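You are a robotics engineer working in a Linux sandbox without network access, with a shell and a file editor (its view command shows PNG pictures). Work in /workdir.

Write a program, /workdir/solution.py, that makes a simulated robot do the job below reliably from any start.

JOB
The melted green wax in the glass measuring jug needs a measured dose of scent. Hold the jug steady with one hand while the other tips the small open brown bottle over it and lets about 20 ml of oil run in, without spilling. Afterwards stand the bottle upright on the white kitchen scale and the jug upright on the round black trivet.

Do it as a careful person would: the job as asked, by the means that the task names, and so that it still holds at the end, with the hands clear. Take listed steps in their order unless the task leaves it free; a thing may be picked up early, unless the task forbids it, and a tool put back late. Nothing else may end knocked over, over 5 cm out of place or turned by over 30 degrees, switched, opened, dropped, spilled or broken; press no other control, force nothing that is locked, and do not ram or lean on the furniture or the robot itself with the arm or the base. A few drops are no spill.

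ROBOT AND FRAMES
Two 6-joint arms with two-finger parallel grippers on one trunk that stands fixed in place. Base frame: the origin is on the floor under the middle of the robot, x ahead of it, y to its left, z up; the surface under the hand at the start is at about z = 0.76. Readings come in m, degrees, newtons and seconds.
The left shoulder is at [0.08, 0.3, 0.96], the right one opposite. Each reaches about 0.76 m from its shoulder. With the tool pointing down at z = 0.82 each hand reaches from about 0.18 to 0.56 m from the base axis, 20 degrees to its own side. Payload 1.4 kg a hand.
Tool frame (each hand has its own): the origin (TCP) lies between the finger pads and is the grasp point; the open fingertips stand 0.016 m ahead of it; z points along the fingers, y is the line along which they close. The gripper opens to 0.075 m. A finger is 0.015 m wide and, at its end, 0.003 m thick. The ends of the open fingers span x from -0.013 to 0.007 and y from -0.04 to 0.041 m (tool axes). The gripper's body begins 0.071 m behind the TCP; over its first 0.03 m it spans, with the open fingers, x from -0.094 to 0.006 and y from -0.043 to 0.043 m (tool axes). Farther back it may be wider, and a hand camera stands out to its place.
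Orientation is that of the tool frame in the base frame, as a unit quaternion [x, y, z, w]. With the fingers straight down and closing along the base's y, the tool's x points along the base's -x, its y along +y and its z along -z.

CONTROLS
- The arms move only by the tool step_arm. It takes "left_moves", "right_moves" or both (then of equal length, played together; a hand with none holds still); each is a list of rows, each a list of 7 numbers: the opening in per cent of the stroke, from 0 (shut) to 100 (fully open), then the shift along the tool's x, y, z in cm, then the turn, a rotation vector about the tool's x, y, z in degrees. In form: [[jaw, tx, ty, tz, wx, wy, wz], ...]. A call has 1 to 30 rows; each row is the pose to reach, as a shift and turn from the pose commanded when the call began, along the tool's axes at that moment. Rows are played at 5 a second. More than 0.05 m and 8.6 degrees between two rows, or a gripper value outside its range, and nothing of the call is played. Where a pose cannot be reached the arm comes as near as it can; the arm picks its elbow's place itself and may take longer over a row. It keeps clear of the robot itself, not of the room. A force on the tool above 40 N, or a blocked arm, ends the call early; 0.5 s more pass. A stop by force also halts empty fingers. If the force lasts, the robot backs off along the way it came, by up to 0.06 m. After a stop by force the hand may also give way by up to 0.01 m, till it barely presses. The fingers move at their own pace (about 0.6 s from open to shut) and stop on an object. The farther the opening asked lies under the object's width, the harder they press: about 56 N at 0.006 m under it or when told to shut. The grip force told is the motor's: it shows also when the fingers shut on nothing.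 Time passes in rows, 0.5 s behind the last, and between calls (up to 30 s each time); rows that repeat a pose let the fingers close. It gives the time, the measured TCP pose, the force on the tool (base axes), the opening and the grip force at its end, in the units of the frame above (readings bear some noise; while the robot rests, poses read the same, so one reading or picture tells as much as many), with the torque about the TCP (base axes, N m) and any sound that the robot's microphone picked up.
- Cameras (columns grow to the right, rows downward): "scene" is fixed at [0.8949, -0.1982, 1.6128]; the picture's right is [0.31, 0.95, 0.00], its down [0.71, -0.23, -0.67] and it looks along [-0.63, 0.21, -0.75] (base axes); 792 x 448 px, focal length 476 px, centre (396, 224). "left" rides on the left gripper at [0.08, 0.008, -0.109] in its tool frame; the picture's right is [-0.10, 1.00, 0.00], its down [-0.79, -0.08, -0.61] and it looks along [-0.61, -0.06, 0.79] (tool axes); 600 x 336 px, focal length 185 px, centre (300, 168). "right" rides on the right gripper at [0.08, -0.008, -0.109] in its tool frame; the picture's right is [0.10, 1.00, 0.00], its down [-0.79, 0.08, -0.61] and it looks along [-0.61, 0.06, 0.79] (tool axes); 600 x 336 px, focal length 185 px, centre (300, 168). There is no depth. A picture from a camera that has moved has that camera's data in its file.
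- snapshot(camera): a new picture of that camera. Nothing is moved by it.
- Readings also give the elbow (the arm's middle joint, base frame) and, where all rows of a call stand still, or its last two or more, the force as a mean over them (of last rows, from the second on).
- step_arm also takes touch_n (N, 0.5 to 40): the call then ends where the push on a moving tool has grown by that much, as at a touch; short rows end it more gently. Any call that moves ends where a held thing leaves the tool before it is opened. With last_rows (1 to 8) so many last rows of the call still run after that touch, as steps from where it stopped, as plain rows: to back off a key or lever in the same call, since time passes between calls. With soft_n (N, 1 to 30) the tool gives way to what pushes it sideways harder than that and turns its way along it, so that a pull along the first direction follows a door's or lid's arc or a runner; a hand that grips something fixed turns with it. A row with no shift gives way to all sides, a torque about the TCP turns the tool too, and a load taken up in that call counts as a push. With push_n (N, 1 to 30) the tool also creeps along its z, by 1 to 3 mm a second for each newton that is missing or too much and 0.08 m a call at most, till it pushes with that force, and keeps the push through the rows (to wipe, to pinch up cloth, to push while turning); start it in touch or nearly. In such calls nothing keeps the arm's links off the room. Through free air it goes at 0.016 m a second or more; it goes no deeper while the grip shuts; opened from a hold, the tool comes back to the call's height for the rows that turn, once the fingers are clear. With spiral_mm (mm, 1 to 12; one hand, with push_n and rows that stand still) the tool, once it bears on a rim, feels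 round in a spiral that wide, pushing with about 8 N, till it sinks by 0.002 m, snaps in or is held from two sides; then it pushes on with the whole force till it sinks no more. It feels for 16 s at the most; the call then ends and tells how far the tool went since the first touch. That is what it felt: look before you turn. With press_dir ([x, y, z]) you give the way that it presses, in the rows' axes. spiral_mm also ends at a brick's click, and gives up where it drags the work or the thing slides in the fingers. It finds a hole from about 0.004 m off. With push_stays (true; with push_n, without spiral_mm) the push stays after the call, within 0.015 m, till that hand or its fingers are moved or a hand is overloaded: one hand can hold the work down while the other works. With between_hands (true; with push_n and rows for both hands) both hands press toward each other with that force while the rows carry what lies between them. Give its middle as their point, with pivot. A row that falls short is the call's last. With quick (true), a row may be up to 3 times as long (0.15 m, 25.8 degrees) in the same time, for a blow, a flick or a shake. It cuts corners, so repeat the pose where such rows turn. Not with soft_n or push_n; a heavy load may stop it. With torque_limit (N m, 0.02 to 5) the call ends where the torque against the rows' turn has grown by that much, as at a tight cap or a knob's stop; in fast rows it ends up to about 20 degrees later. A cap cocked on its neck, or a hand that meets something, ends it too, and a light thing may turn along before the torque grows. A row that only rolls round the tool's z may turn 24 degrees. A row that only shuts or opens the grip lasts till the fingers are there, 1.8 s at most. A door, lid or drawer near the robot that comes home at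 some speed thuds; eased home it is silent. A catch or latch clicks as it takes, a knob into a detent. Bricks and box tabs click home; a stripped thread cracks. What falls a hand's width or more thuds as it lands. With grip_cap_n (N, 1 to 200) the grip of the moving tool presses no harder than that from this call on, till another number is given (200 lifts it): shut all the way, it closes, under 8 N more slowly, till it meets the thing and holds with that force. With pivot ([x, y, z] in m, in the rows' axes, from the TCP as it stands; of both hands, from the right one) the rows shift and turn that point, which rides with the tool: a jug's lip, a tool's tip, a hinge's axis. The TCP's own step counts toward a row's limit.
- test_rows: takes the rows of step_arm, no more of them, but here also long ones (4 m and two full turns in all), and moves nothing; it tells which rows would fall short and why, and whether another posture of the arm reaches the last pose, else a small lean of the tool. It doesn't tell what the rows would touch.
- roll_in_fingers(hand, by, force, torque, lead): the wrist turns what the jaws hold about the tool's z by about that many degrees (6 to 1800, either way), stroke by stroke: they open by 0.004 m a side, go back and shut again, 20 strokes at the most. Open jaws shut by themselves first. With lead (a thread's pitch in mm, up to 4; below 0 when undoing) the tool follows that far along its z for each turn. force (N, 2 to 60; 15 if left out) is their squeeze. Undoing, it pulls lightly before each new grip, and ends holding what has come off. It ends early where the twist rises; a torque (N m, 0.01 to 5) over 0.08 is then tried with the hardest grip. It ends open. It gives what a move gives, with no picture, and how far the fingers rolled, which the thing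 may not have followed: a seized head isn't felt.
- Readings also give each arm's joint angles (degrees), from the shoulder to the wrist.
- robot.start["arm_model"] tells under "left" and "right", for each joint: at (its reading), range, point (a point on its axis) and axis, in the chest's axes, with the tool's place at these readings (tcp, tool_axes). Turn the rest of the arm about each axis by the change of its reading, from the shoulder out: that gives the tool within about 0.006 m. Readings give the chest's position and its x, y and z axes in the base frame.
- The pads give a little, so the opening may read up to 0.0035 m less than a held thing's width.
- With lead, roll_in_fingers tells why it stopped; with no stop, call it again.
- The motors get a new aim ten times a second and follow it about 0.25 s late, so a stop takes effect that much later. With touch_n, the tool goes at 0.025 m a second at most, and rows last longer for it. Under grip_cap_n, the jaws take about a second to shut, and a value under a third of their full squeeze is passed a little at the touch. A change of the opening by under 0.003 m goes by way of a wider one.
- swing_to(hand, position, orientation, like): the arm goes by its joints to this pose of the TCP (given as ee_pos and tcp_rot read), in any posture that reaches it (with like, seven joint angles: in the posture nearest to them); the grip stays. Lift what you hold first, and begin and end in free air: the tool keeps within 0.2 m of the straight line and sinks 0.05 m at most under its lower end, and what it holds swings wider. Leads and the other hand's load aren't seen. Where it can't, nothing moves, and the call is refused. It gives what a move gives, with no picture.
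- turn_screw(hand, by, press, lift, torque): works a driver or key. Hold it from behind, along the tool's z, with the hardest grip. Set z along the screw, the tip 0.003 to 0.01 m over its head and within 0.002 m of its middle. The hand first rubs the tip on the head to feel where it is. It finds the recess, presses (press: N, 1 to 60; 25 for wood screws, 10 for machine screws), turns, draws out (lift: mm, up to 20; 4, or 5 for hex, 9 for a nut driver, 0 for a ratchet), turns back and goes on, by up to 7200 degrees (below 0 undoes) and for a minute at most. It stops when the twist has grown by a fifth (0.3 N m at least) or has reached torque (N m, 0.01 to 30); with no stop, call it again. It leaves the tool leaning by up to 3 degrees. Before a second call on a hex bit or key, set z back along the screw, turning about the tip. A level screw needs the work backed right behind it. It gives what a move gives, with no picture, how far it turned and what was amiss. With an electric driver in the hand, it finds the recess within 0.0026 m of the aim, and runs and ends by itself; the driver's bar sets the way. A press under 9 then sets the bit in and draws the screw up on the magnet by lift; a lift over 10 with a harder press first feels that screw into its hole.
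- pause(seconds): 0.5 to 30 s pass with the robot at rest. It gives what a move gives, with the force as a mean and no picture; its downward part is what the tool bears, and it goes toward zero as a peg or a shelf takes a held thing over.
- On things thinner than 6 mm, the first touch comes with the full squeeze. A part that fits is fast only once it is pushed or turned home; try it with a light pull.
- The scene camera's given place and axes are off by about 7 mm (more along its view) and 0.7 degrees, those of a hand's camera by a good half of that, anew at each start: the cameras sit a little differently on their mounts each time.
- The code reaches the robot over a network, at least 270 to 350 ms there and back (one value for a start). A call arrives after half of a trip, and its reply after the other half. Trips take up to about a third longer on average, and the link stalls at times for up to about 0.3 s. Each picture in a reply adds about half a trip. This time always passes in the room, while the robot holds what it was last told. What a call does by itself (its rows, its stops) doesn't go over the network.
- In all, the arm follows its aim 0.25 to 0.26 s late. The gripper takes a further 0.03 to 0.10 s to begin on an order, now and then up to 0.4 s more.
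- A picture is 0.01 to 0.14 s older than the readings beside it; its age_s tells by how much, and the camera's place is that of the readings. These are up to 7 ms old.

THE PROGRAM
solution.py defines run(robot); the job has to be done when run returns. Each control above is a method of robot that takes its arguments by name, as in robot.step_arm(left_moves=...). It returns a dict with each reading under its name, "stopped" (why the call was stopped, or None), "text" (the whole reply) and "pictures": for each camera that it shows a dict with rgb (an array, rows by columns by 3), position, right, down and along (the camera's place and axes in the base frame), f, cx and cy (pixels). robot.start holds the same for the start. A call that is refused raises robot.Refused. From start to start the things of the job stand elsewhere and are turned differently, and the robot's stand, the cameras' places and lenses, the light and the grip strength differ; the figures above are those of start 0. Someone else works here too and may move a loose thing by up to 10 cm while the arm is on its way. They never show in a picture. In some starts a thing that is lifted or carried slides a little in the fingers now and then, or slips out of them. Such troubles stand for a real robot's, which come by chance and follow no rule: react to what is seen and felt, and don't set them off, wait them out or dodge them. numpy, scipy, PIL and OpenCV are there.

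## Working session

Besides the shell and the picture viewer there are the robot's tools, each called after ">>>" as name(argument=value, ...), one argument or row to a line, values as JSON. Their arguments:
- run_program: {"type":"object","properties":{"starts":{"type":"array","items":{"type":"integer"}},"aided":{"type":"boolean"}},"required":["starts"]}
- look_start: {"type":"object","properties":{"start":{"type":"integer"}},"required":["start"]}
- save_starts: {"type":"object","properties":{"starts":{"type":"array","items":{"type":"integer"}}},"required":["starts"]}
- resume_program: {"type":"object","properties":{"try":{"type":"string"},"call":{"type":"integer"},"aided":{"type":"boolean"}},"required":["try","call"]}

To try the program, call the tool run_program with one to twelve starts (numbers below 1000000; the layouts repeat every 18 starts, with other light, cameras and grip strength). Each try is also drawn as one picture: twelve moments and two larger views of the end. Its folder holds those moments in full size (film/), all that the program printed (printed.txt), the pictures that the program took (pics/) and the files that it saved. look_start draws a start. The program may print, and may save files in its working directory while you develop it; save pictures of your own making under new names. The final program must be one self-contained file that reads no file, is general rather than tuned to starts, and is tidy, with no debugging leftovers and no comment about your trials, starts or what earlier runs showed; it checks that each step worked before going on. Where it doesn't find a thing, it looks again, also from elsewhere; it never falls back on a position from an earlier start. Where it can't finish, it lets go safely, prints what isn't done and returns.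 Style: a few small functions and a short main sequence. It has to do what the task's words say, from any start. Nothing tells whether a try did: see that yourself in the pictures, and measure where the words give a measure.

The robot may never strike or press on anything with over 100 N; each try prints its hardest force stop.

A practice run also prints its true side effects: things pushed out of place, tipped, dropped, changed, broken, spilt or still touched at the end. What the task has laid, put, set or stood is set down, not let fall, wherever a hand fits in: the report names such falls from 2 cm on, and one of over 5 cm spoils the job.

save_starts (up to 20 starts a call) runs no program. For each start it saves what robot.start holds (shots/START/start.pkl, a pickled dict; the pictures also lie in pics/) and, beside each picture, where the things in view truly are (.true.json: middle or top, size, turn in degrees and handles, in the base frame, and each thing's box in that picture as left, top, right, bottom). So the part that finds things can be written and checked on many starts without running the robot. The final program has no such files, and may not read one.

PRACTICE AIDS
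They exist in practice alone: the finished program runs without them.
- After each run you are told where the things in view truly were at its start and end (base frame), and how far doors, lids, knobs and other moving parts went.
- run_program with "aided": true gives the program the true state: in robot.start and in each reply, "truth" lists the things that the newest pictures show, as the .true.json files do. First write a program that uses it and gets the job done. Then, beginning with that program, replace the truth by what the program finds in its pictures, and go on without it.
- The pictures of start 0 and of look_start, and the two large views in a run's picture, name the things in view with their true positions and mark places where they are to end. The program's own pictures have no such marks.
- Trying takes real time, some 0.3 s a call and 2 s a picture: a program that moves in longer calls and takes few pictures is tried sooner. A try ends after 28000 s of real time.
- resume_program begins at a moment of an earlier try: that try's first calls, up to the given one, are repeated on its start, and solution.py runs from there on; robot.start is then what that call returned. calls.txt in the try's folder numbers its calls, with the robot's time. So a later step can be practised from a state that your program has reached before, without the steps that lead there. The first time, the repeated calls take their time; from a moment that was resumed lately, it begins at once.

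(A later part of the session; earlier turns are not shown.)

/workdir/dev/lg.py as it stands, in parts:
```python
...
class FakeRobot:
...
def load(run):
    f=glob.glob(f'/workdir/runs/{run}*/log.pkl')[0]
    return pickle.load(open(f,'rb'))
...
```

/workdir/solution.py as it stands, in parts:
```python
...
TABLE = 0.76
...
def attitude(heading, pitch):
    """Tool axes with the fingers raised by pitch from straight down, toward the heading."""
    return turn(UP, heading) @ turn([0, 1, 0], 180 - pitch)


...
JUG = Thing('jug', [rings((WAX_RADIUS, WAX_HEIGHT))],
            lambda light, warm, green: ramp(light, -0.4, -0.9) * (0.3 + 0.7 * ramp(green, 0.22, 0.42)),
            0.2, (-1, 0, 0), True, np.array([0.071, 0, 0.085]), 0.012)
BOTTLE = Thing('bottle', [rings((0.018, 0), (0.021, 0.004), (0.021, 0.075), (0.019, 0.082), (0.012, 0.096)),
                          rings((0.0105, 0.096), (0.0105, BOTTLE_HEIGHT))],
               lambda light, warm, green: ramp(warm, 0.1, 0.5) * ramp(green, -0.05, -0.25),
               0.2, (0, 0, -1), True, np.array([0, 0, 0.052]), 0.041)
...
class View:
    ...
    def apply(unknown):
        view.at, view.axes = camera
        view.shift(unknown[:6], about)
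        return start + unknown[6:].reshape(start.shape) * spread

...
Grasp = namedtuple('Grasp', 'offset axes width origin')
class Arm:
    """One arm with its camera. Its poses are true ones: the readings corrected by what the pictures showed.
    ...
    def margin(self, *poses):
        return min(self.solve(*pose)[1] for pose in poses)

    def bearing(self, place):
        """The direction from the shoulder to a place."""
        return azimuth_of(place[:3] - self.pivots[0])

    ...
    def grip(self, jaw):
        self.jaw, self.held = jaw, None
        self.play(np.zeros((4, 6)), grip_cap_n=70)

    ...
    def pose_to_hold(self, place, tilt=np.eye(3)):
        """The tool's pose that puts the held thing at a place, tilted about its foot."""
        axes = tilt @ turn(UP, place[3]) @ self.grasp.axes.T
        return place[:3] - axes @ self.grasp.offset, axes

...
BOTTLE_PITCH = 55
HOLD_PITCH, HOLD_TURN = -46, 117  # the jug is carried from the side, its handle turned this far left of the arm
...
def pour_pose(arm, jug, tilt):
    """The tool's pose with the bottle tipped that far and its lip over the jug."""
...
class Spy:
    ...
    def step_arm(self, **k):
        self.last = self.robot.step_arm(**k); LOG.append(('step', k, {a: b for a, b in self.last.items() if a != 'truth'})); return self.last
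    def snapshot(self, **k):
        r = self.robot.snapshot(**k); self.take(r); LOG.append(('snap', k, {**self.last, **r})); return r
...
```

```bash
cd /workdir; cat dev/lg.py; cat dev/steps.py; cat runs/012_start44/notes.txt | head -60; python3 dev/steps.py 012_start44 100 122; ls runs/012_start44 runs/012_start44/film
```

```text
import sys; sys.path.insert(0,'/workdir/dev')
exec(''.join(open('/workdir/src/'+f).read() for f in ('a_head.py','b_vis.py','c_arm.py','d_job.py')))
from mont import *
import glob,time
np.set_printoptions(precision=2,suppress=True,linewidth=200)
class FakeRobot:
    def __init__(s,start): s.start=start; s.pic=None
    def snapshot(s,camera): return s.pic
def load(run):
    f=glob.glob(f'/workdir/runs/{run}*/log.pkl')[0]
    return pickle.load(open(f,'rb'))
def shots(run):
    """list of (tag, side, snapdata, note) for each snap, with the following note"""
    L=load(run); out=[]; 
    for i,(k,t,d) in enumerate(L):
        if k=='snap':
            n=next(((tt,dd) for kk,tt,dd in L[i+1:] if kk=='note'),(None,None))
            out.append((n[0],t['camera'],d,n[1]))
    return L[0][2],out
def arm_for(start,side,d,n):
    r=FakeRobot(start); r.pic=d; a=Arm(r,side); a.reading=d
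    if n and n['side']==side:
        a.error,a.cov,a.mount=n['error'].copy(),n['cov'].copy(),n['mount']
        if n['grasp']:
            from collections import namedtuple
            a.grasp=Grasp(*n['grasp']) if len(n['grasp'])==4 else Grasp(*n['grasp'],None); a.held={'jug':JUG,'bottle':BOTTLE}.get(n['held'])
    return a
exec(open('/workdir/dev/lg.py').read())
run,t0,t1=sys.argv[1],float(sys.argv[2]),float(sys.argv[3])
for k,t,d in load(run):
    if k=='step' and t0<=d['time_s']<=t1:
        side='left' if 'left_moves' in t else 'right'; m=np.array(t[side+'_moves'])
        extra=[l for l in d['text'].split('\n') if not l.startswith(('left_','right_','time_s','chest','left joints','right joints'))]
        print(d['time_s'],side[0],len(m),m[-1],d[side+'_ee_pos'],'w',d[side+'_grip_width'],d[side+'_grasp_force'],'F',d[side+'_force'],'T',d[side+'_wrist_torque'],d['stopped'],extra)
  4.6 #1 r survey       w75.0  | bottle z0 off [-8. -7.  1.] t0 | scale z0 off [-4. -7.  0.] t0 | trivet z0 off [-8. -8.  0.] t0
 14.5 #2 r take_bottle  w75.0  | bottle z0 off [-2. -1.  1.] t0
 17.8 #3 r take_bottle  w75.0  | bottle z0 off [-3.  2.  1.] t0
 20.9 #4 r take_bottle  w75.0  | bottle z0 off [-5.  2.  1.] t0
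 23.9 #5 r take_bottle  w75.0  | bottle z0 off [-5.  3.  1.] t0
 27.1 #5 r take         w41.0 F53 tcp [ 1.  0. 52.] | bottle z-0 off [-5.  3.  0.] t0
 31.8 #6 r grip/take_bottle w41.0 tilt 0.8 | bottle z42 off [-7.  2.  1.] t1
 41.3 #8 l survey       w75.0  | jug z0 off [-4. -2.  0.] t0 az+175 | trivet z0 off [-12.   2.   0.] t0
 47.4 #9 l find_jug     w75.0  | jug z0 off [-3.  2.  0.] t0 az+175
 52.7 #10 l find_jug     w75.0  | jug z0 off [-4.  3.  0.] t0 az+175
 52.7 #10 l HANDLE       w75.0  | jug z0 off [-4.  3.  0.] t0 az-2
 58.4 #11 l take_handle  w75.0  | jug z0 off [-3.  1.  0.] t0 az-2
 61.9 #12 l take_handle  w75.0 
 65.6 #13 l take_handle  w75.0 
 68.2 #13 l take         w12.2 F53 tcp [72.  0. 84.] | jug z0 off [-3. -0.  0.] t0 az-2
 81.4 #14 l release      w12.2 Fz 2.1 | jug z3 off [-2.  2. -0.] t3 az-2
 98.2 #15 l take_handle  w74.7  | jug z0 off [-2.  3.  0.] t0 az-4
102.3 #16 l take_handle  w74.7  | jug z0 off [-3.  3.  0.] t0 az-2
105.2 #17 l take_handle  w74.7  | jug z0 off [-3.  4.  0.] t0 az-2
108.2 #17 l take         w12.3 F53 tcp [72.  0. 83.] | jug z-0 off [-3.  4. -0.] t0 az-2
112.7 #18 l grip/take_jug w12.3 tilt 2.5 | jug z38 off [-4.  4.  1.] t3 az-1
119.6 #19 l release      w0.0 Fz 0.2 | jug z101 off [ -78. -150.  114.] t82 az-45
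132.5 #20 l survey       w74.6  | trivet z0 off [-8.  3.  0.] t0
138.3 #21 l survey       w74.6  | trivet z0 off [-11.   3.   0.] t0 | scale z0 off [-9. -7.  0.] t0
144.1 #22 l survey       w74.6  | trivet z0 off [-10.  12.   0.] t0
149.3 #23 l survey       w74.6  | trivet z0 off [-10.  11.   0.] t0
157.0 #24 l survey       w74.6  | trivet z0 off [-12.  12.   0.] t0
161.3 #25 l survey       w74.6  | trivet z0 off [-12.   9.   0.] t0 | scale z0 off [-10.  -2.   0.] t0
167.0 #26 l survey       w74.6  | trivet z0 off [-12.  18.   0.] t0
172.1 #27 l survey       w74.6  | trivet z0 off [-9. 17.  0.] t0
179.6 #28 l survey       w74.6  | trivet z0 off [-12.  17.   0.] t0
186.5 #29 l survey       w74.6  | trivet z0 off [-13.  13.   0.] t0 | scale z0 off [-10.   3.   0.] t0
192.2 #30 l survey       w74.6  | trivet z0 off [-12.  24.   0.] t0
197.2 #31 l survey       w74.6  | trivet z0 off [-10.  21.   0.] t0
204.7 #32 l survey       w74.6  | trivet z0 off [-12.  22.   0.] t0
211.4 #33 l survey       w74.6  | trivet z0 off [-13.  18.   0.] t0 | scale z0 off [-10.   9.   0.] t0
217.1 #34 l survey       w74.6  | trivet z0 off [-12.  29.   0.] t0
222.2 #35 l survey       w74.6  | trivet z0 off [-11.  26.   0.] t0
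230.0 #36 l survey       w74.6  | trivet z0 off [-13.  27.   0.] t0
236.9 #37 l survey       w74.6  | trivet z0 off [-13.  24.   0.] t0 | scale z0 off [-9. 14.  0.] t0
242.6 #38 l survey       w74.6  | trivet z0 off [-12.  35.   0.] t0
247.9 #39 l survey       w74.6  | trivet z0 off [-11.  32.   0.] t0
255.6 #40 l survey       w74.6  | trivet z0 off [-13.  32.   0.] t0
263.6 #41 l survey       w74.6  | trivet z0 off [-14.  30.   0.] t0 | scale z0 off [-10.  21.   0.] t0
269.2 #42 l survey       w74.6  | trivet z0 off [-12.  41.   0.] t0
274.5 #43 l survey       w74.6  | trivet z0 off [-12.  37.   0.] t0
297.5 #44 r release      w40.9 Fz 3.8 | bottle z0 off [-4.  4. -0.] t2
101.0 l 5 [100.    -3.36   0.79   1.13   1.04  -0.5   -0.98] [0.4514, 0.3094, 0.896] w 0.0747 0.1 F [-0.3, -0.8, 1.3] T [-0.03, 0.03, 0.03] None []
102.3 l 2 [100.    -0.67   0.19   0.61  -0.7    0.16  -0.42] [0.4484, 0.309, 0.8869] w 0.0747 0.0 F [-1.9, -1.3, 2.0] T [-0.09, 0.03, 0.06] None []
105.2 l 5 [100.    -2.94  -0.13   2.73  -0.42   0.25   0.14] [0.4496, 0.3107, 0.8477] w 0.0747 0.0 F [-0.1, -1.3, 2.8] T [-0.04, 0.06, 0.03] None []
108.2 l 4 [0. 0. 0. 0. 0. 0. 0.] [0.4486, 0.311, 0.8452] w 0.0123 53.0 F [0.2, 0.3, 1.5] T [0.1, 0.06, -0.01] None []
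110.0 l 5 [ 0.    3.25  0.18 -3.07  0.31  0.01 -0.15] [0.4385, 0.3143, 0.8575] w 0.0123 53.6 F [-0.1, 0.3, -7.3] T [0.2, -0.03, 0.06] None []
111.7 l 4 [ 0.    2.63 -0.65 -2.05  2.35  3.73  0.88] [0.4463, 0.315, 0.8864] w 0.0123 53.6 F [6.7, 3.3, -6.9] T [0.48, 0.26, -0.01] None []
112.7 l 1 [0. 0. 0. 0. 0. 0. 0.] [0.4463, 0.315, 0.8862] w 0.0123 52.9 F [1.8, 0.1, -6.9] T [0.36, 0.15, -0.02] None []
118.3 l 18 [  0.    15.1    4.54  14.62 -16.95   1.14  18.04] [0.4617, 0.0997, 0.9403] w 0.0 40.9 F [-0.4, -0.3, 0.2] T [0.02, 0.0, 0.04] stopped in row 18 (left hand): the held thing left the tool; the commanded pose is now the measured one ['stopped in row 18 (left hand): the held thing left the tool; the commanded pose is now the measured one']
119.6 r 2 [ 0.   -0.   -0.61 -0.11  0.92  0.39 -1.23] [0.5398, -0.2534, 0.8435] w 0.0409 52.3 F [1.2, 0.5, -2.0] T [0.05, 0.01, 0.0] None []
runs/012_start44:
calls.txt
film
film.png
log.pkl
notes.txt
pics
printed.txt
solution.py

runs/012_start44/film:
00_0s.png
01_18s.png
02_37s.png
03_59s.png
04_82s.png
05_105s.png
06_118s.png
07_150s.png
08_184s.png
09_222s.png
10_262s.png
11_305s.png
```

```bash
cd /workdir; cat > /tmp/a.py <<'E'
exec(open('/workdir/dev/lg.py').read())
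L=load('012_start44')
prev=None
for k,t,d in L:
    if k=='step':
        if 108<d['time_s']<119:
            m=np.array(t.get('left_moves'))
            R=Rotation.from_quat(prev['left_tcp_rot']).as_matrix()
            print(d['time_s'],'joints',d['left_joint angles'],'pos',d['left_ee_pos'],'elbow',d['left_elbow'])
            print('   end shift base',R@m[-1,1:4]/100, 'tool z',Rotation.from_quat(d['left_tcp_rot']).as_matrix()[:,2])
            if len(m)>10: print(m)
        prev=d
    if k=='note' and d['side']=='left' and d['held']: print(t, d['truth']['jug'], np.degrees(d['error'][:6]), d['error'][6:9])
print(L[0][2]['arm_model']['left']['range'])
E
python3 /tmp/a.py; grep -n "11[0-9]\.[0-9]" runs/012_start44/calls.txt | head; cat runs/012_start44/printed.txt | head
```

```text
take [   0.53    0.23    0.76 -175.      0.  ] [ 0.07 -0.22 -0.3  -1.4   0.07 -0.02] [-0.  0. -0.]
release [  0.46   0.24   0.76 104.     3.  ] [ 0.07 -0.22 -0.3  -1.4   0.07 -0.02] [-0.  0. -0.]
108.2 joints [-23.9, 44.6, 0.0, 95.3, 53.5, 44.9, 73.7] pos [0.4486, 0.311, 0.8452] elbow [0.2473, 0.3824, 1.1487]
   end shift base [0. 0. 0.] tool z [ 0.14 -0.71 -0.69]
take [  0.46   0.24   0.76 105.     0.  ] [ 0.1  -0.2  -0.43 -1.37  0.16  0.39] [-0.  0. -0.]
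110.0 joints [-23.9, 41.6, 0.0, 94.9, 58.2, 49.1, 73.9] pos [0.4385, 0.3143, 0.8575] elbow [0.2398, 0.3783, 1.1567]
   end shift base [-0.   -0.    0.04] tool z [ 0.09 -0.68 -0.73]
111.7 joints [-24.1, 39.0, 0.0, 92.8, 61.5, 47.3, 74.3] pos [0.4463, 0.315, 0.8864] elbow [0.2302, 0.3726, 1.1652]
   end shift base [ 0.01 -0.    0.03] tool z [ 0.12 -0.69 -0.72]
112.7 joints [-24.1, 39.0, 0.0, 92.8, 61.5, 47.3, 74.3] pos [0.4463, 0.315, 0.8862] elbow [0.2302, 0.3726, 1.1652]
   end shift base [0. 0. 0.] tool z [ 0.12 -0.69 -0.72]
grip/take_jug [  0.46   0.25   0.8  104.     3.  ] [ 0.1  -0.2  -0.43 -1.37  0.16  0.39] [-0.  0. -0.]
118.3 joints [6.3, 39.4, 0.0, 81.7, 60.0, 40.4, 84.3] pos [0.4617, 0.0997, 0.9403] elbow [0.2455, 0.2815, 1.1649]
   end shift base [ 0.   -0.22  0.  ] tool z [-0.1  -0.76 -0.65]
[[  0.     0.11   0.03   0.11  -0.13   0.01   0.14]
 [  0.     0.46   0.14   0.44  -0.51   0.03   0.54]
 [  0.     1.01   0.3    0.98  -1.14   0.08   1.21]
 [  0.     1.77   0.53   1.71  -1.98   0.13   2.11]
 [  0.     2.7    0.81   2.61  -3.03   0.2    3.22]
 [  0.     3.77   1.14   3.66  -4.24   0.29   4.51]
 [  0.     4.97   1.49   4.81  -5.58   0.38   5.94]
 [  0.     6.24   1.88   6.04  -7.     0.47   7.45]
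 [  0.     7.55   2.27   7.31  -8.48   0.57   9.02]
 [  0.     8.86   2.67   8.58  -9.95   0.67  10.59]
 [  0.    10.13   3.05   9.81 -11.38   0.77  12.11]
 [  0.    11.32   3.41  10.97 -12.72   0.86  13.53]
 [  0.    12.4    3.73  12.01 -13.93   0.94  14.82]
 [  0.    13.33   4.01  12.91 -14.97   1.01  15.93]
 [  0.    14.09   4.24  13.64 -15.82   1.07  16.83]
 [  0.    14.64   4.41  14.18 -16.44   1.11  17.5 ]
 [  0.    14.99   4.51  14.51 -16.83   1.14  17.9 ]
 [  0.    15.1    4.54  14.62 -16.95   1.14  18.04]]
release [  0.53   0.17   0.75 125.    82.  ] [ 0.1  -0.2  -0.43 -1.37  0.16  0.39] [-0.  0. -0.]
[[-148.0, 173.0], [-88.0, 118.0], [0.0, 0.0], [2.0, 175.0], [-88.0, 88.0], [2.0, 178.0], [-118.0, 118.0]]
56:56 110.0 s step_arm
57:57 111.7 s step_arm
58:58 112.7 s step_arm
59:59 113.1 s snapshot
60:60 118.3 s step_arm
61:61 119.6 s step_arm
Trouble: the jug slipped in the fingers
Trouble: cannot see the jug and the trivet
Trouble: cannot see the jug and the trivet
Trouble: cannot see the jug and the trivet
Trouble: cannot see the jug and the trivet
Trouble: cannot see the jug and the trivet
Trouble: cannot see the jug and the trivet
Not done: dose the wax; stand the bottle on the scale; stand the jug on the trivet
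```

View /workdir/runs/012_start44/film/06_118s.png

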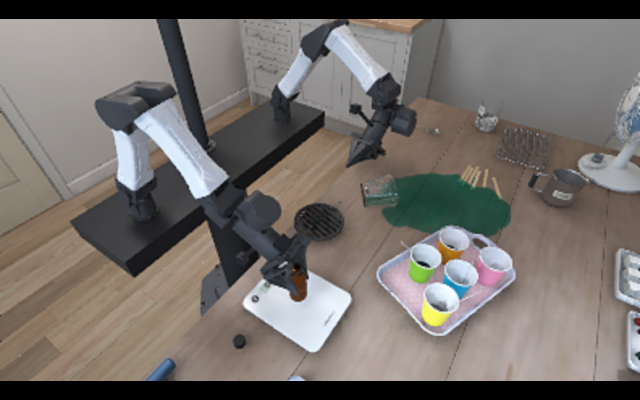

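```bash
cd /workdir; cp solution.py dev/solution_v2.py; cat > /tmp/a.py <<'E'
exec(open('/workdir/dev/lg.py').read())
L=load('012_start44')
for k,t,d in L:
    if k=='step' and abs(d['time_s']-118.3)<.05:
        open('/workdir/solution.py','w').write('ROWS=%r\n'%t['left_moves']+'''
def run(robot):
    r=robot.step_arm(left_moves=ROWS)
    print(r['text'])
''')
E
python3 /tmp/a.py; cat solution.py | cut -c1-200
```

```text
ROWS=[[0, 0.11470034300987736, 0.03450611114994939, 0.11107138251570176, -0.12878431310672736, 0.00869135632682956, 0.137045758147092], [0, 0.4553162601583315, 0.13697599387342838, 0.4409106823098901,

def run(robot):
    r=robot.step_arm(left_moves=ROWS)
    print(r['text'])
```

>>> resume_program(
  try="012_start44",
  call=59,
  aided=true,
)

```text
start 44: the program ran to its end; ended at 115 s after 1 calls; force stops 0; side effects: jug tipped; spilled 166 ml or g; scent is still touched; something was spilt; picture: runs/013_start44/film.png
truly, at the start (base frame, m): glass measuring jug middle [0.506, 0.228, 0.809], turned 5.0 degrees; fragrance oil bottle middle [0.565, -0.051, 0.816], turned -102.0 degrees; kitchen scale pan top [0.548, -0.25, 0.778], turned -90.0 degrees; trivet top [0.426, -0.002, 0.778], turned -14.0 degrees; kitchen scale tare button middle [0.444, -0.305, 0.779], slid to -0.0 (shut 0.0, open 0.002); lid middle [0.48, -0.4, 0.768], turned -90.0 degrees; kitchen scale middle [0.53, -0.25, 0.769], turned -90.0 degrees; candle lighter middle [0.395, -0.62, 0.774], turned -90.0 degrees; lighter button middle [0.395, -0.593, 0.79], slid to -0.0 (shut 0.0, open 0.004); trivet middle [0.426, -0.002, 0.769], turned -14.0 degrees; sponge middle [0.475, -0.63, 0.776]; spoon rest middle [0.725, -0.42, 0.774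], turned -6.0 degrees; craft stick middle [0.72, 0.485, 0.761], turned -92.0 degrees; craft stick middle [0.732, 0.474, 0.761], turned -91.0 degrees; spoon middle [0.47, 0.67, 0.769], turned 5.0 degrees; craft stick middle [0.747, 0.491, 0.761], turned -90.0 degrees
truly, at the end (base frame, m): glass measuring jug middle [0.419, 0.202, 0.796], turned -139.0 degrees; fragrance oil bottle middle [0.534, -0.251, 0.862], turned -123.0 degrees; kitchen scale pan top [0.548, -0.25, 0.778], turned -90.0 degrees; trivet top [0.426, -0.002, 0.778], turned -14.0 degrees; kitchen scale middle [0.53, -0.25, 0.769], turned -90.0 degrees; kitchen scale tare button middle [0.444, -0.305, 0.779], slid to -0.0 (shut 0.0, open 0.002); lid middle [0.48, -0.4, 0.768], turned -90.0 degrees; trivet middle [0.426, -0.002, 0.769], turned -14.0 degrees; spoon rest middle [0.725, -0.42, 0.774], turned -6.0 degrees; candle wick middle [0.718, -0.016, 0.828]; wicked paper cup middle [0.817, -0.099, 0.804], turned -65.0 degrees; wicked paper cup middle [0.746, -0.008, 0.804], turned -50.0 degrees; candle wick middle [0.847, -0.096, 0.842]; wicked paper cup middle [0.787, 0.084, 0.804], turned -10.0 degrees; candle lighter middle [0.395, -0.62, 0.774], turned -90.0 degrees; silicone spatula middle [0.74, -0.575, 0.764], turned -90.0 degrees
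truly, parts that move: kitchen scale tare button slides from 0 (shut) to 2 (open) mm: -0 at the start, -0 to -0 on the way, -0 at the end; lighter button slides from 0 (shut) to 4 (open) mm: -0 at the start, -0 to -0 on the way, -0 at the end
time_s: 114.6
left_ee_pos: [0.461, 0.0988, 0.9414]
left_tcp_rot: [-0.572, 0.702, -0.293, -0.307]
left_force: [0.2, 0.5, -0.6]
left_wrist_torque: [-0.03, 0.02, -0.02]
left_grip_width: 0.0001
left_grasp_force: 40.5
left_joint angles: [6.3, 39.3, 0.0, 82.0, 59.7, 39.8, 84.2]
left_elbow: [0.2477, 0.2794, 1.1637]
right_ee_pos: [0.5406, -0.2499, 0.8451]
right_tcp_rot: [-0.037, 0.906, 0.011, 0.422]
right_force: [0.1, 0.6, -0.5]
right_wrist_torque: [-0.02, 0.02, 0.0]
right_grip_width: 0.0407
right_grasp_force: 53.2
right_joint angles: [6.5, 26.0, 0.0, 118.2, -14.1, 92.0, 0.8]
right_elbow: [0.1924, -0.2852, 1.1965]
left joints allow a turn about the tool's z of: [210.0, -30.0]
chest position: [-0.0, 0.0001, 0.9601]
chest axes: [[1.0, 0.0, 0.0], [0.0, 1.0, 0.0], [0.0, 0.0, 1.0]]
stopped in row 18 (left hand): the held thing left the tool; the commanded pose is now the measured one
```

View /workdir/runs/013_start44/film.png

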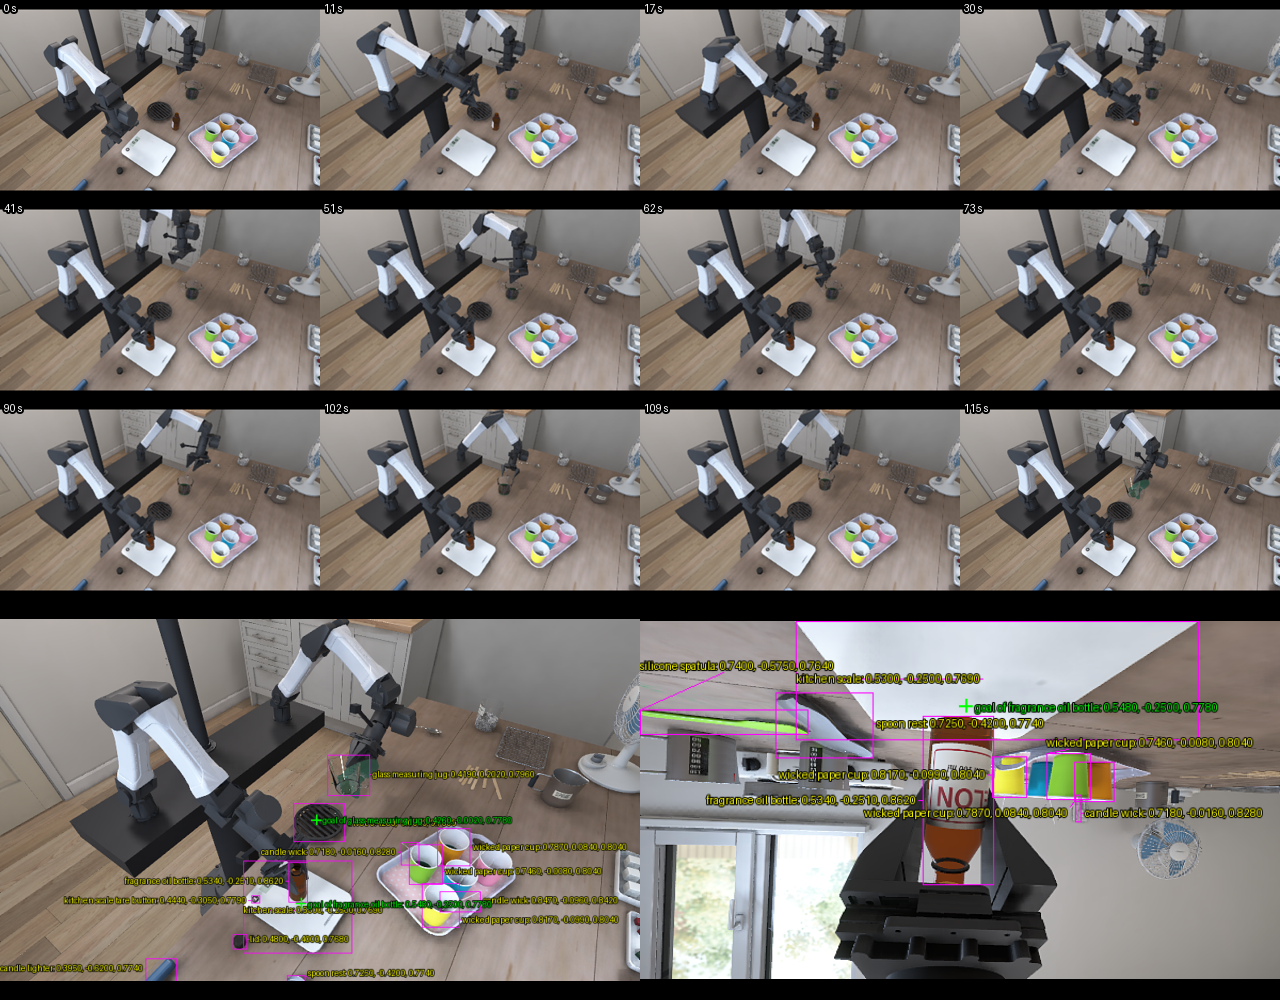

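```bash
cd /workdir; ls runs/013_start44/film; cat runs/013_start44/calls.txt | tail -5; cat dev/mont.py
```

```text
00_0s.png
01_11s.png
02_17s.png
03_30s.png
04_41s.png
05_51s.png
06_62s.png
07_73s.png
08_90s.png
09_102s.png
10_109s.png
11_115s.png
56 106.9 s step_arm
57 108.6 s step_arm
58 109.5 s step_arm
59 109.8 s snapshot
60 114.6 s step_arm
import sys,pickle,numpy as np
from PIL import Image,ImageDraw
def mont(ims,out,cols=3,labels=None):
    w=max(i.shape[1] for i in ims);h=max(i.shape[0] for i in ims)
    W=Image.new('RGB',(w*cols,h*((len(ims)+cols-1)//cols)))
    for k,i in enumerate(ims):
        W.paste(Image.fromarray(i),((k%cols)*w,(k//cols)*h))
        if labels: ImageDraw.Draw(W).text(((k%cols)*w+3,(k//cols)*h+3),str(labels[k]),fill=(255,255,0))
    W.save(out)
def pics(run,cam=None):
    import glob
    f=glob.glob(f'/workdir/runs/{run}*/**/log.pkl',recursive=True)[0]
    return [(t,c,p,r) for t,r in pickle.load(open(f,'rb')) for c,p in r['pictures'].items() if cam is None or c in cam]
```

```bash
cd /workdir; python3 - <<'E'
s=open('solution.py').read().split('\n')[0]
open('solution.py','w').write(s+'''
import numpy as np
from scipy.spatial.transform import Rotation as Ro
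def run(robot):
    R=np.array(ROWS); p=np.zeros(3); q=Ro.identity()
    for a,b in [(0,3),(3,5),(5,6),(6,7),(7,8),(8,10),(10,13),(13,18)]:
        rows=[[0,*q.inv().apply(r[1:4]-p),*(q.inv()*Ro.from_rotvec(r[4:],degrees=True)).as_rotvec(degrees=True)] for r in R[a:b]]
        p,q=R[b-1,1:4],Ro.from_rotvec(R[b-1,4:],degrees=True)
        r=robot.step_arm(left_moves=[[float(x) for x in row] for row in rows])
        s=robot.snapshot(camera='left'); robot.snapshot(camera='scene')
        j=[t for t in s['truth'] if t['name']=='glass measuring jug']
        print(b,r['time_s'],r['left_ee_pos'],r['left_force'],r['left_grip_width'],r['left_grasp_force'],r['stopped'],j and (j[0]['centre'],j[0].get('tilt')))
''')
E
```

```text
(no output)
```

>>> resume_program(
  try="012_start44",
  call=59,
  aided=true,
)

```text
start 44: the program ran to its end; ended at 129 s after 24 calls; force stops 0; side effects: jug tipped; spilled 166 ml or g; scent is still touched; something was spilt; picture: runs/014_start44/film.png
truly, at the start (base frame, m): glass measuring jug middle [0.506, 0.228, 0.809], turned 5.0 degrees; fragrance oil bottle middle [0.565, -0.051, 0.816], turned -102.0 degrees; kitchen scale pan top [0.548, -0.25, 0.778], turned -90.0 degrees; trivet top [0.426, -0.002, 0.778], turned -14.0 degrees; kitchen scale tare button middle [0.444, -0.305, 0.779], slid to -0.0 (shut 0.0, open 0.002); lid middle [0.48, -0.4, 0.768], turned -90.0 degrees; kitchen scale middle [0.53, -0.25, 0.769], turned -90.0 degrees; candle lighter middle [0.395, -0.62, 0.774], turned -90.0 degrees; lighter button middle [0.395, -0.593, 0.79], slid to -0.0 (shut 0.0, open 0.004); trivet middle [0.426, -0.002, 0.769], turned -14.0 degrees; sponge middle [0.475, -0.63, 0.776];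 spoon rest middle [0.725, -0.42, 0.774], turned -6.0 degrees; craft stick middle [0.72, 0.485, 0.761], turned -92.0 degrees; craft stick middle [0.732, 0.474, 0.761], turned -91.0 degrees; spoon middle [0.47, 0.67, 0.769], turned 5.0 degrees; craft stick middle [0.747, 0.491, 0.761], turned -90.0 degrees
truly, at the end (base frame, m): glass measuring jug middle [0.495, 0.197, 0.796], turned -43.0 degrees; fragrance oil bottle middle [0.534, -0.251, 0.862], turned -123.0 degrees; kitchen scale pan top [0.548, -0.25, 0.778], turned -90.0 degrees; trivet top [0.426, -0.002, 0.778], turned -14.0 degrees; kitchen scale middle [0.53, -0.25, 0.769], turned -90.0 degrees; kitchen scale tare button middle [0.444, -0.305, 0.779], slid to -0.0 (shut 0.0, open 0.002); lid middle [0.48, -0.4, 0.768], turned -90.0 degrees; trivet middle [0.426, -0.002, 0.769], turned -14.0 degrees; spoon rest middle [0.725, -0.42, 0.774], turned -6.0 degrees; candle wick middle [0.718, -0.016, 0.828]; wicked paper cup middle [0.817, -0.099, 0.804], turned -65.0 degrees; wicked paper cup middle [0.746, -0.008, 0.804], turned -50.0 degrees; candle wick middle [0.847, -0.096, 0.842]; wicked paper cup middle [0.787, 0.084, 0.804], turned -10.0 degrees; candle wick middle [0.798, 0.056, 0.836]; candle lighter middle [0.395, -0.62, 0.774], turned -90.0 degrees
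truly, parts that move: kitchen scale tare button slides from 0 (shut) to 2 (open) mm: -0 at the start, -0 to -0 on the way, -0 at the end; lighter button slides from 0 (shut) to 4 (open) mm: -0 at the start, -0 to -0 on the way, -0 at the end
3 111.4 [0.4487, 0.3031, 0.889] [1.3, 1.8, -6.3] 0.012 53.0 None ([0.459, 0.258, 0.851], 3)
5 113.8 [0.4502, 0.2807, 0.8917] [5.9, 2.5, -6.4] 0.012 53.3 None ([0.458, 0.235, 0.854], 3)
6 116.0 [0.4504, 0.2655, 0.8921] [4.7, 4.2, -6.2] 0.012 52.8 None ([0.457, 0.219, 0.854], 3)
7 118.2 [0.451, 0.2482, 0.8949] [-1.1, 0.2, -4.4] 0.0124 52.5 None ([0.455, 0.204, 0.853], 7)
8 120.4 [0.4507, 0.2309, 0.8958] [5.5, 2.8, -6.5] 0.0123 53.0 None ([0.453, 0.186, 0.854], 7)
10 122.7 [0.4525, 0.1945, 0.9013] [-5.5, -1.9, -5.8] 0.0123 53.0 None ([0.452, 0.148, 0.86], 7)
13 125.3 [0.457, 0.1393, 0.92] [1.1, 1.8, -2.7] 0.0133 0.0 None ([0.48, 0.19, 0.804], 63)
18 127.4 [0.4612, 0.1358, 0.9305] [2.5, 1.0, 0.1] 0.0001 40.9 stopped in row 1 (left hand): the held thing left the tool; the commanded pose is now the measured one ([0.495, 0.197, 0.796], 82)
```

```bash
cd /workdir; cat dev/reach.py; python3 - <<'E'
import pickle,numpy as np
np.set_printoptions(precision=3,suppress=True,linewidth=200)
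L=pickle.load(open('/workdir/dev/layouts.pkl','rb'))
print(type(L)); 
for k,v in (L.items() if isinstance(L,dict) else enumerate(L)): print(k,v)
E
```

```text
exec(open('/workdir/dev/lg.py').read())
start=load('009')[0][2]
L,R=(Arm(FakeRobot(start),s) for s in ('left','right'))
for a in (L,R): print(a.side,[round(a.margin((np.array([x,y,TABLE+.24]),attitude(h,p)))) for x,y,h,p in VIEWPOINTS[a.side]])
def grasp(a,thing,pitch):
    ax=attitude(0,pitch); a.held=thing; a.grasp=Grasp(-thing.grip@ax,ax.T,0,None)
grasp(L,JUG,HOLD_PITCH); grasp(R,BOTTLE,BOTTLE_PITCH)
m=lambda a,*p:int(max(-9,a.margin(*p)))
jug=POUR_PLACE+[0,0,CARRY_HEIGHT,0]
print('pour',m(L,L.pose_to_hold(jug)),[m(R,pour_pose(R,jug,t)) for t in (0,15,30,45,60,75,80,85,88)])
Ls=pickle.load(open('/workdir/dev/layouts.pkl','rb'))
for k in range(18):
    o=Ls[k]; L.seen=R.seen=o; jug=o['jug']; out=[]
    for swing,distance in [(-30, 0.24), (35, 0.24), (0, 0.21), (-60, 0.26), (70, 0.26)]:
        P=[(jug[:3] + WAX_HEIGHT * UP - axes @ (distance * turn([0, 1, 0], -22)[:, 2] + CAMERA), axes,p) for p in range(-16,41,8) for axes in [attitude(L.bearing(jug)+swing,p)]]
        b=max(P,key=lambda p:min(8,L.margin(p[:2]))); out.append('%d/%d'%(b[2],m(L,b[:2])))
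    hold=m(L,handle_pose(jug, HOLD_PITCH), handle_pose(jug, HOLD_PITCH, above=0.07))
    st=[m(L,handle_pose(jug,*s,.07),*[handle_pose(p,*s) for p in turning_path(L,jug,s[1])[::3]]) for s in [(10, False), (20, False), (27, True), (27, False), (35, True)]]
    g=turning_path(L,jug,False)[-1]
    gl=[]
    for a,stand,G in ((R,SCALE,[(-0.1, 0, 0.1), (-0.14, 0.05, 0.06), (-0.06, -0.06, 0.13)]),(L,TRIVET,[(0, 0.1, 0.03), (-0.06, 0.05, 0.04), (0, -0.05, 0.04)])):
        s=spot_on(a,stand); r=[]
        for x,y,h in G+[(0,0,0),(0,0,.03)]:
            p=s+[x,y,h,0]; p[3]=a.bearing(p)+(HOLD_TURN if a is L else 0); r.append(m(a,a.pose_to_hold(p)))
        r+=['v']+[m(a,(s[:3]-b*toward(a.bearing(s))+h*UP,attitude(a.bearing(s),10))) for b,h in ((0.1, 0.17), (0.05, 0.22), (0.14, 0.2))]
        gl.append(' '.join(map(str,r)))
    b=o['bottle']; ax=attitude(R.bearing(b),55)
    print(k,' '.join(out),'| hold',hold,st,m(L,handle_pose(g,HOLD_PITCH),handle_pose(g,HOLD_PITCH,above=.07)),'|',' | '.join(gl),'| b',[m(R,(b[:3]+BOTTLE.grip-g*ax[:,2]+u*UP,ax)) for g,u in ((.13,.06),(.13,0),(0,0))])
<class 'dict'>
0 {'jug': array([ 0.36 ,  0.227,  0.76 , 14.   ]), 'bottle': array([0.463, 0.037, 0.76 , 0.   ]), 'scale': array([ 0.43, -0.25,  0.76,  0.  ]), 'trivet': array([ 0.325, -0.012,  0.76 ,  0.   ])}
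1 {'jug': array([ 0.415,  0.137,  0.76 , 96.   ]), 'bottle': array([ 0.462, -0.169,  0.76 ,  0.   ]), 'scale': array([ 0.53, -0.3 ,  0.76,  0.  ]), 'trivet': array([ 0.445, -0.03 ,  0.76 ,  0.   ])}
2 {'jug': array([  0.442,   0.203,   0.76 , 126.   ]), 'bottle': array([ 0.538, -0.176,  0.76 ,  0.   ]), 'scale': array([ 0.48, -0.3 ,  0.76,  0.  ]), 'trivet': array([ 0.454, -0.027,  0.76 ,  0.   ])}
3 {'jug': array([  0.514,   0.219,   0.76 , -68.   ]), 'bottle': array([ 0.5  , -0.168,  0.76 ,  0.   ]), 'scale': array([ 0.53, -0.3 ,  0.76,  0.  ]), 'trivet': array([ 0.459, -0.015,  0.76 ,  0.   ])}
4 {'jug': array([ 0.464,  0.202,  0.76 , 76.   ]), 'bottle': array([ 0.539, -0.09 ,  0.76 ,  0.   ]), 'scale': array([ 0.48, -0.3 ,  0.76,  0.  ]), 'trivet': array([ 0.395, -0.03 ,  0.76 ,  0.   ])}
5 {'jug': array([ 0.452,  0.313,  0.76 , 93.   ]), 'bottle': array([0.472, 0.03 , 0.76 , 0.   ]), 'scale': array([ 0.43, -0.25,  0.76,  0.  ]), 'trivet': array([ 0.335, -0.059,  0.76 ,  0.   ])}
6 {'jug': array([  0.532,   0.219,   0.76 , -89.   ]), 'bottle': array([ 0.47 , -0.158,  0.76 ,  0.   ]), 'scale': array([ 0.53, -0.3 ,  0.76,  0.  ]), 'trivet': array([ 0.463, -0.02 ,  0.76 ,  0.   ])}
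7 {'jug': array([  0.476,   0.247,   0.76 , 116.   ]), 'bottle': array([ 0.452, -0.173,  0.76 ,  0.   ]), 'scale': array([ 0.48, -0.3 ,  0.76,  0.  ]), 'trivet': array([0.427, 0.007, 0.76 , 0.   ])}
8 {'jug': array([   0.525,    0.23 ,    0.76 , -175.   ]), 'bottle': array([ 0.565, -0.051,  0.76 ,  0.   ]), 'scale': array([ 0.53, -0.25,  0.76,  0.  ]), 'trivet': array([ 0.426, -0.002,  0.76 ,  0.   ])}
9 {'jug': array([  0.484,   0.191,   0.76 , 126.   ]), 'bottle': array([0.528, 0.076, 0.76 , 0.   ]), 'scale': array([ 0.48, -0.2 ,  0.76,  0.  ]), 'trivet': array([0.384, 0.005, 0.76 , 0.   ])}
10 {'jug': array([ 0.396,  0.241,  0.76 , 38.   ]), 'bottle': array([0.468, 0.027, 0.76 , 0.   ]), 'scale': array([ 0.43, -0.25,  0.76,  0.  ]), 'trivet': array([0.345, 0.02 , 0.76 , 0.   ])}
11 {'jug': array([ 0.456,  0.194,  0.76 , 99.   ]), 'bottle': array([ 0.424, -0.11 ,  0.76 ,  0.   ]), 'scale': array([ 0.48, -0.25,  0.76,  0.  ]), 'trivet': array([0.461, 0.021, 0.76 , 0.   ])}
12 {'jug': array([ 0.509,  0.305,  0.76 , 32.   ]), 'bottle': array([0.537, 0.007, 0.76 , 0.   ]), 'scale': array([ 0.48, -0.25,  0.76,  0.  ]), 'trivet': array([ 0.375, -0.026,  0.76 ,  0.   ])}
13 {'jug': array([ 0.475,  0.184,  0.76 , -5.   ]), 'bottle': array([ 0.517, -0.036,  0.76 ,  0.   ]), 'scale': array([ 0.48, -0.2 ,  0.76,  0.  ]), 'trivet': array([0.379, 0.03 , 0.76 , 0.   ])}
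14 {'jug': array([ 0.414,  0.246,  0.76 , -6.   ]), 'bottle': array([ 0.45 , -0.123,  0.76 ,  0.   ]), 'scale': array([ 0.48, -0.25,  0.76,  0.  ]), 'trivet': array([0.457, 0.019, 0.76 , 0.   ])}
15 {'jug': array([ 0.47 ,  0.319,  0.76 , 48.   ]), 'bottle': array([ 0.531, -0.067,  0.76 ,  0.   ]), 'scale': array([ 0.48, -0.2 ,  0.76,  0.  ]), 'trivet': array([0.383, 0.05 , 0.76 , 0.   ])}
16 {'jug': array([  0.416,   0.246,   0.76 , -51.   ]), 'bottle': array([0.524, 0.013, 0.76 , 0.   ]), 'scale': array([ 0.48, -0.25,  0.76,  0.  ]), 'trivet': array([0.376, 0.025, 0.76 , 0.   ])}
17 {'jug': array([  0.437,   0.26 ,   0.76 , -42.   ]), 'bottle': array([ 0.451, -0.112,  0.76 ,  0.   ]), 'scale': array([ 0.53, -0.25,  0.76,  0.  ]), 'trivet': array([0.519, 0.068, 0.76 , 0.   ])}
```

```bash
cd /workdir; cp dev/solution_v2.py solution.py; cp -r src dev/src_ctx3
cat > /tmp/a.py <<'E'
exec(open('/workdir/dev/lg.py').read())
start=load('009')[0][2]
L,R=(Arm(FakeRobot(start),s) for s in ('left','right'))
def grasp(a,thing,pitch):
    ax=attitude(0,pitch); a.held=thing; a.grasp=Grasp(-thing.grip@ax,ax.T,0,None)
grasp(L,JUG,HOLD_PITCH); grasp(R,BOTTLE,BOTTLE_PITCH)
m=lambda a,*p:int(max(-9,a.margin(*p)))
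for y in (-.08,-.03,.02,.07,.12,.17):
    row=[]
    for x in (.28,.33,.38,.43,.48,.53,.58):
        best=[]
        for yaw in range(48,120,6):
            POUR_WAY=yaw+57
            jug=np.array([x,y,TABLE+.035,yaw])
            a=m(L,L.pose_to_hold(jug)); b=m(R,*[pour_pose(R,jug,t) for t in (0,45,75,88)]) if a>-9 else -9
            best.append((min(a,b),yaw,a,b))
        row.append('%3d@%3d(b%3d)'%(*max(best)[:2],L.bearing(jug)))
    print(y,' '.join(row))
E
python3 /tmp/a.py
```

```text
-0.08  34@ 54(b-59)  33@ 60(b-54)  28@ 66(b-49)  23@ 72(b-45)  17@ 72(b-42)  -9@114(b-38)  -9@114(b-36)
-0.03  35@ 60(b-56)  34@ 66(b-50)  29@ 72(b-45)  30@ 72(b-41)  15@ 72(b-38)  -9@114(b-35)  -9@114(b-32)
0.02  35@ 66(b-51)  37@ 72(b-46)  33@ 72(b-41)  32@ 78(b-37)  18@ 78(b-33)  -9@114(b-30)  -9@114(b-28)
0.07  39@ 78(b-46)  41@ 78(b-40)  35@ 78(b-35)  27@ 78(b-31)  17@ 78(b-28)  -9@114(b-26)  -9@114(b-23)
0.12  40@ 84(b-39)  39@ 84(b-33)  35@ 84(b-29)  25@ 84(b-25)  -3@ 72(b-23)  -9@114(b-20)  -9@114(b-19)
0.17  36@ 90(b-30)  35@ 90(b-25)  26@ 84(b-22)  12@ 78(b-19)  -9@114(b-17)  -9@114(b-15)  -9@114(b-14)
```

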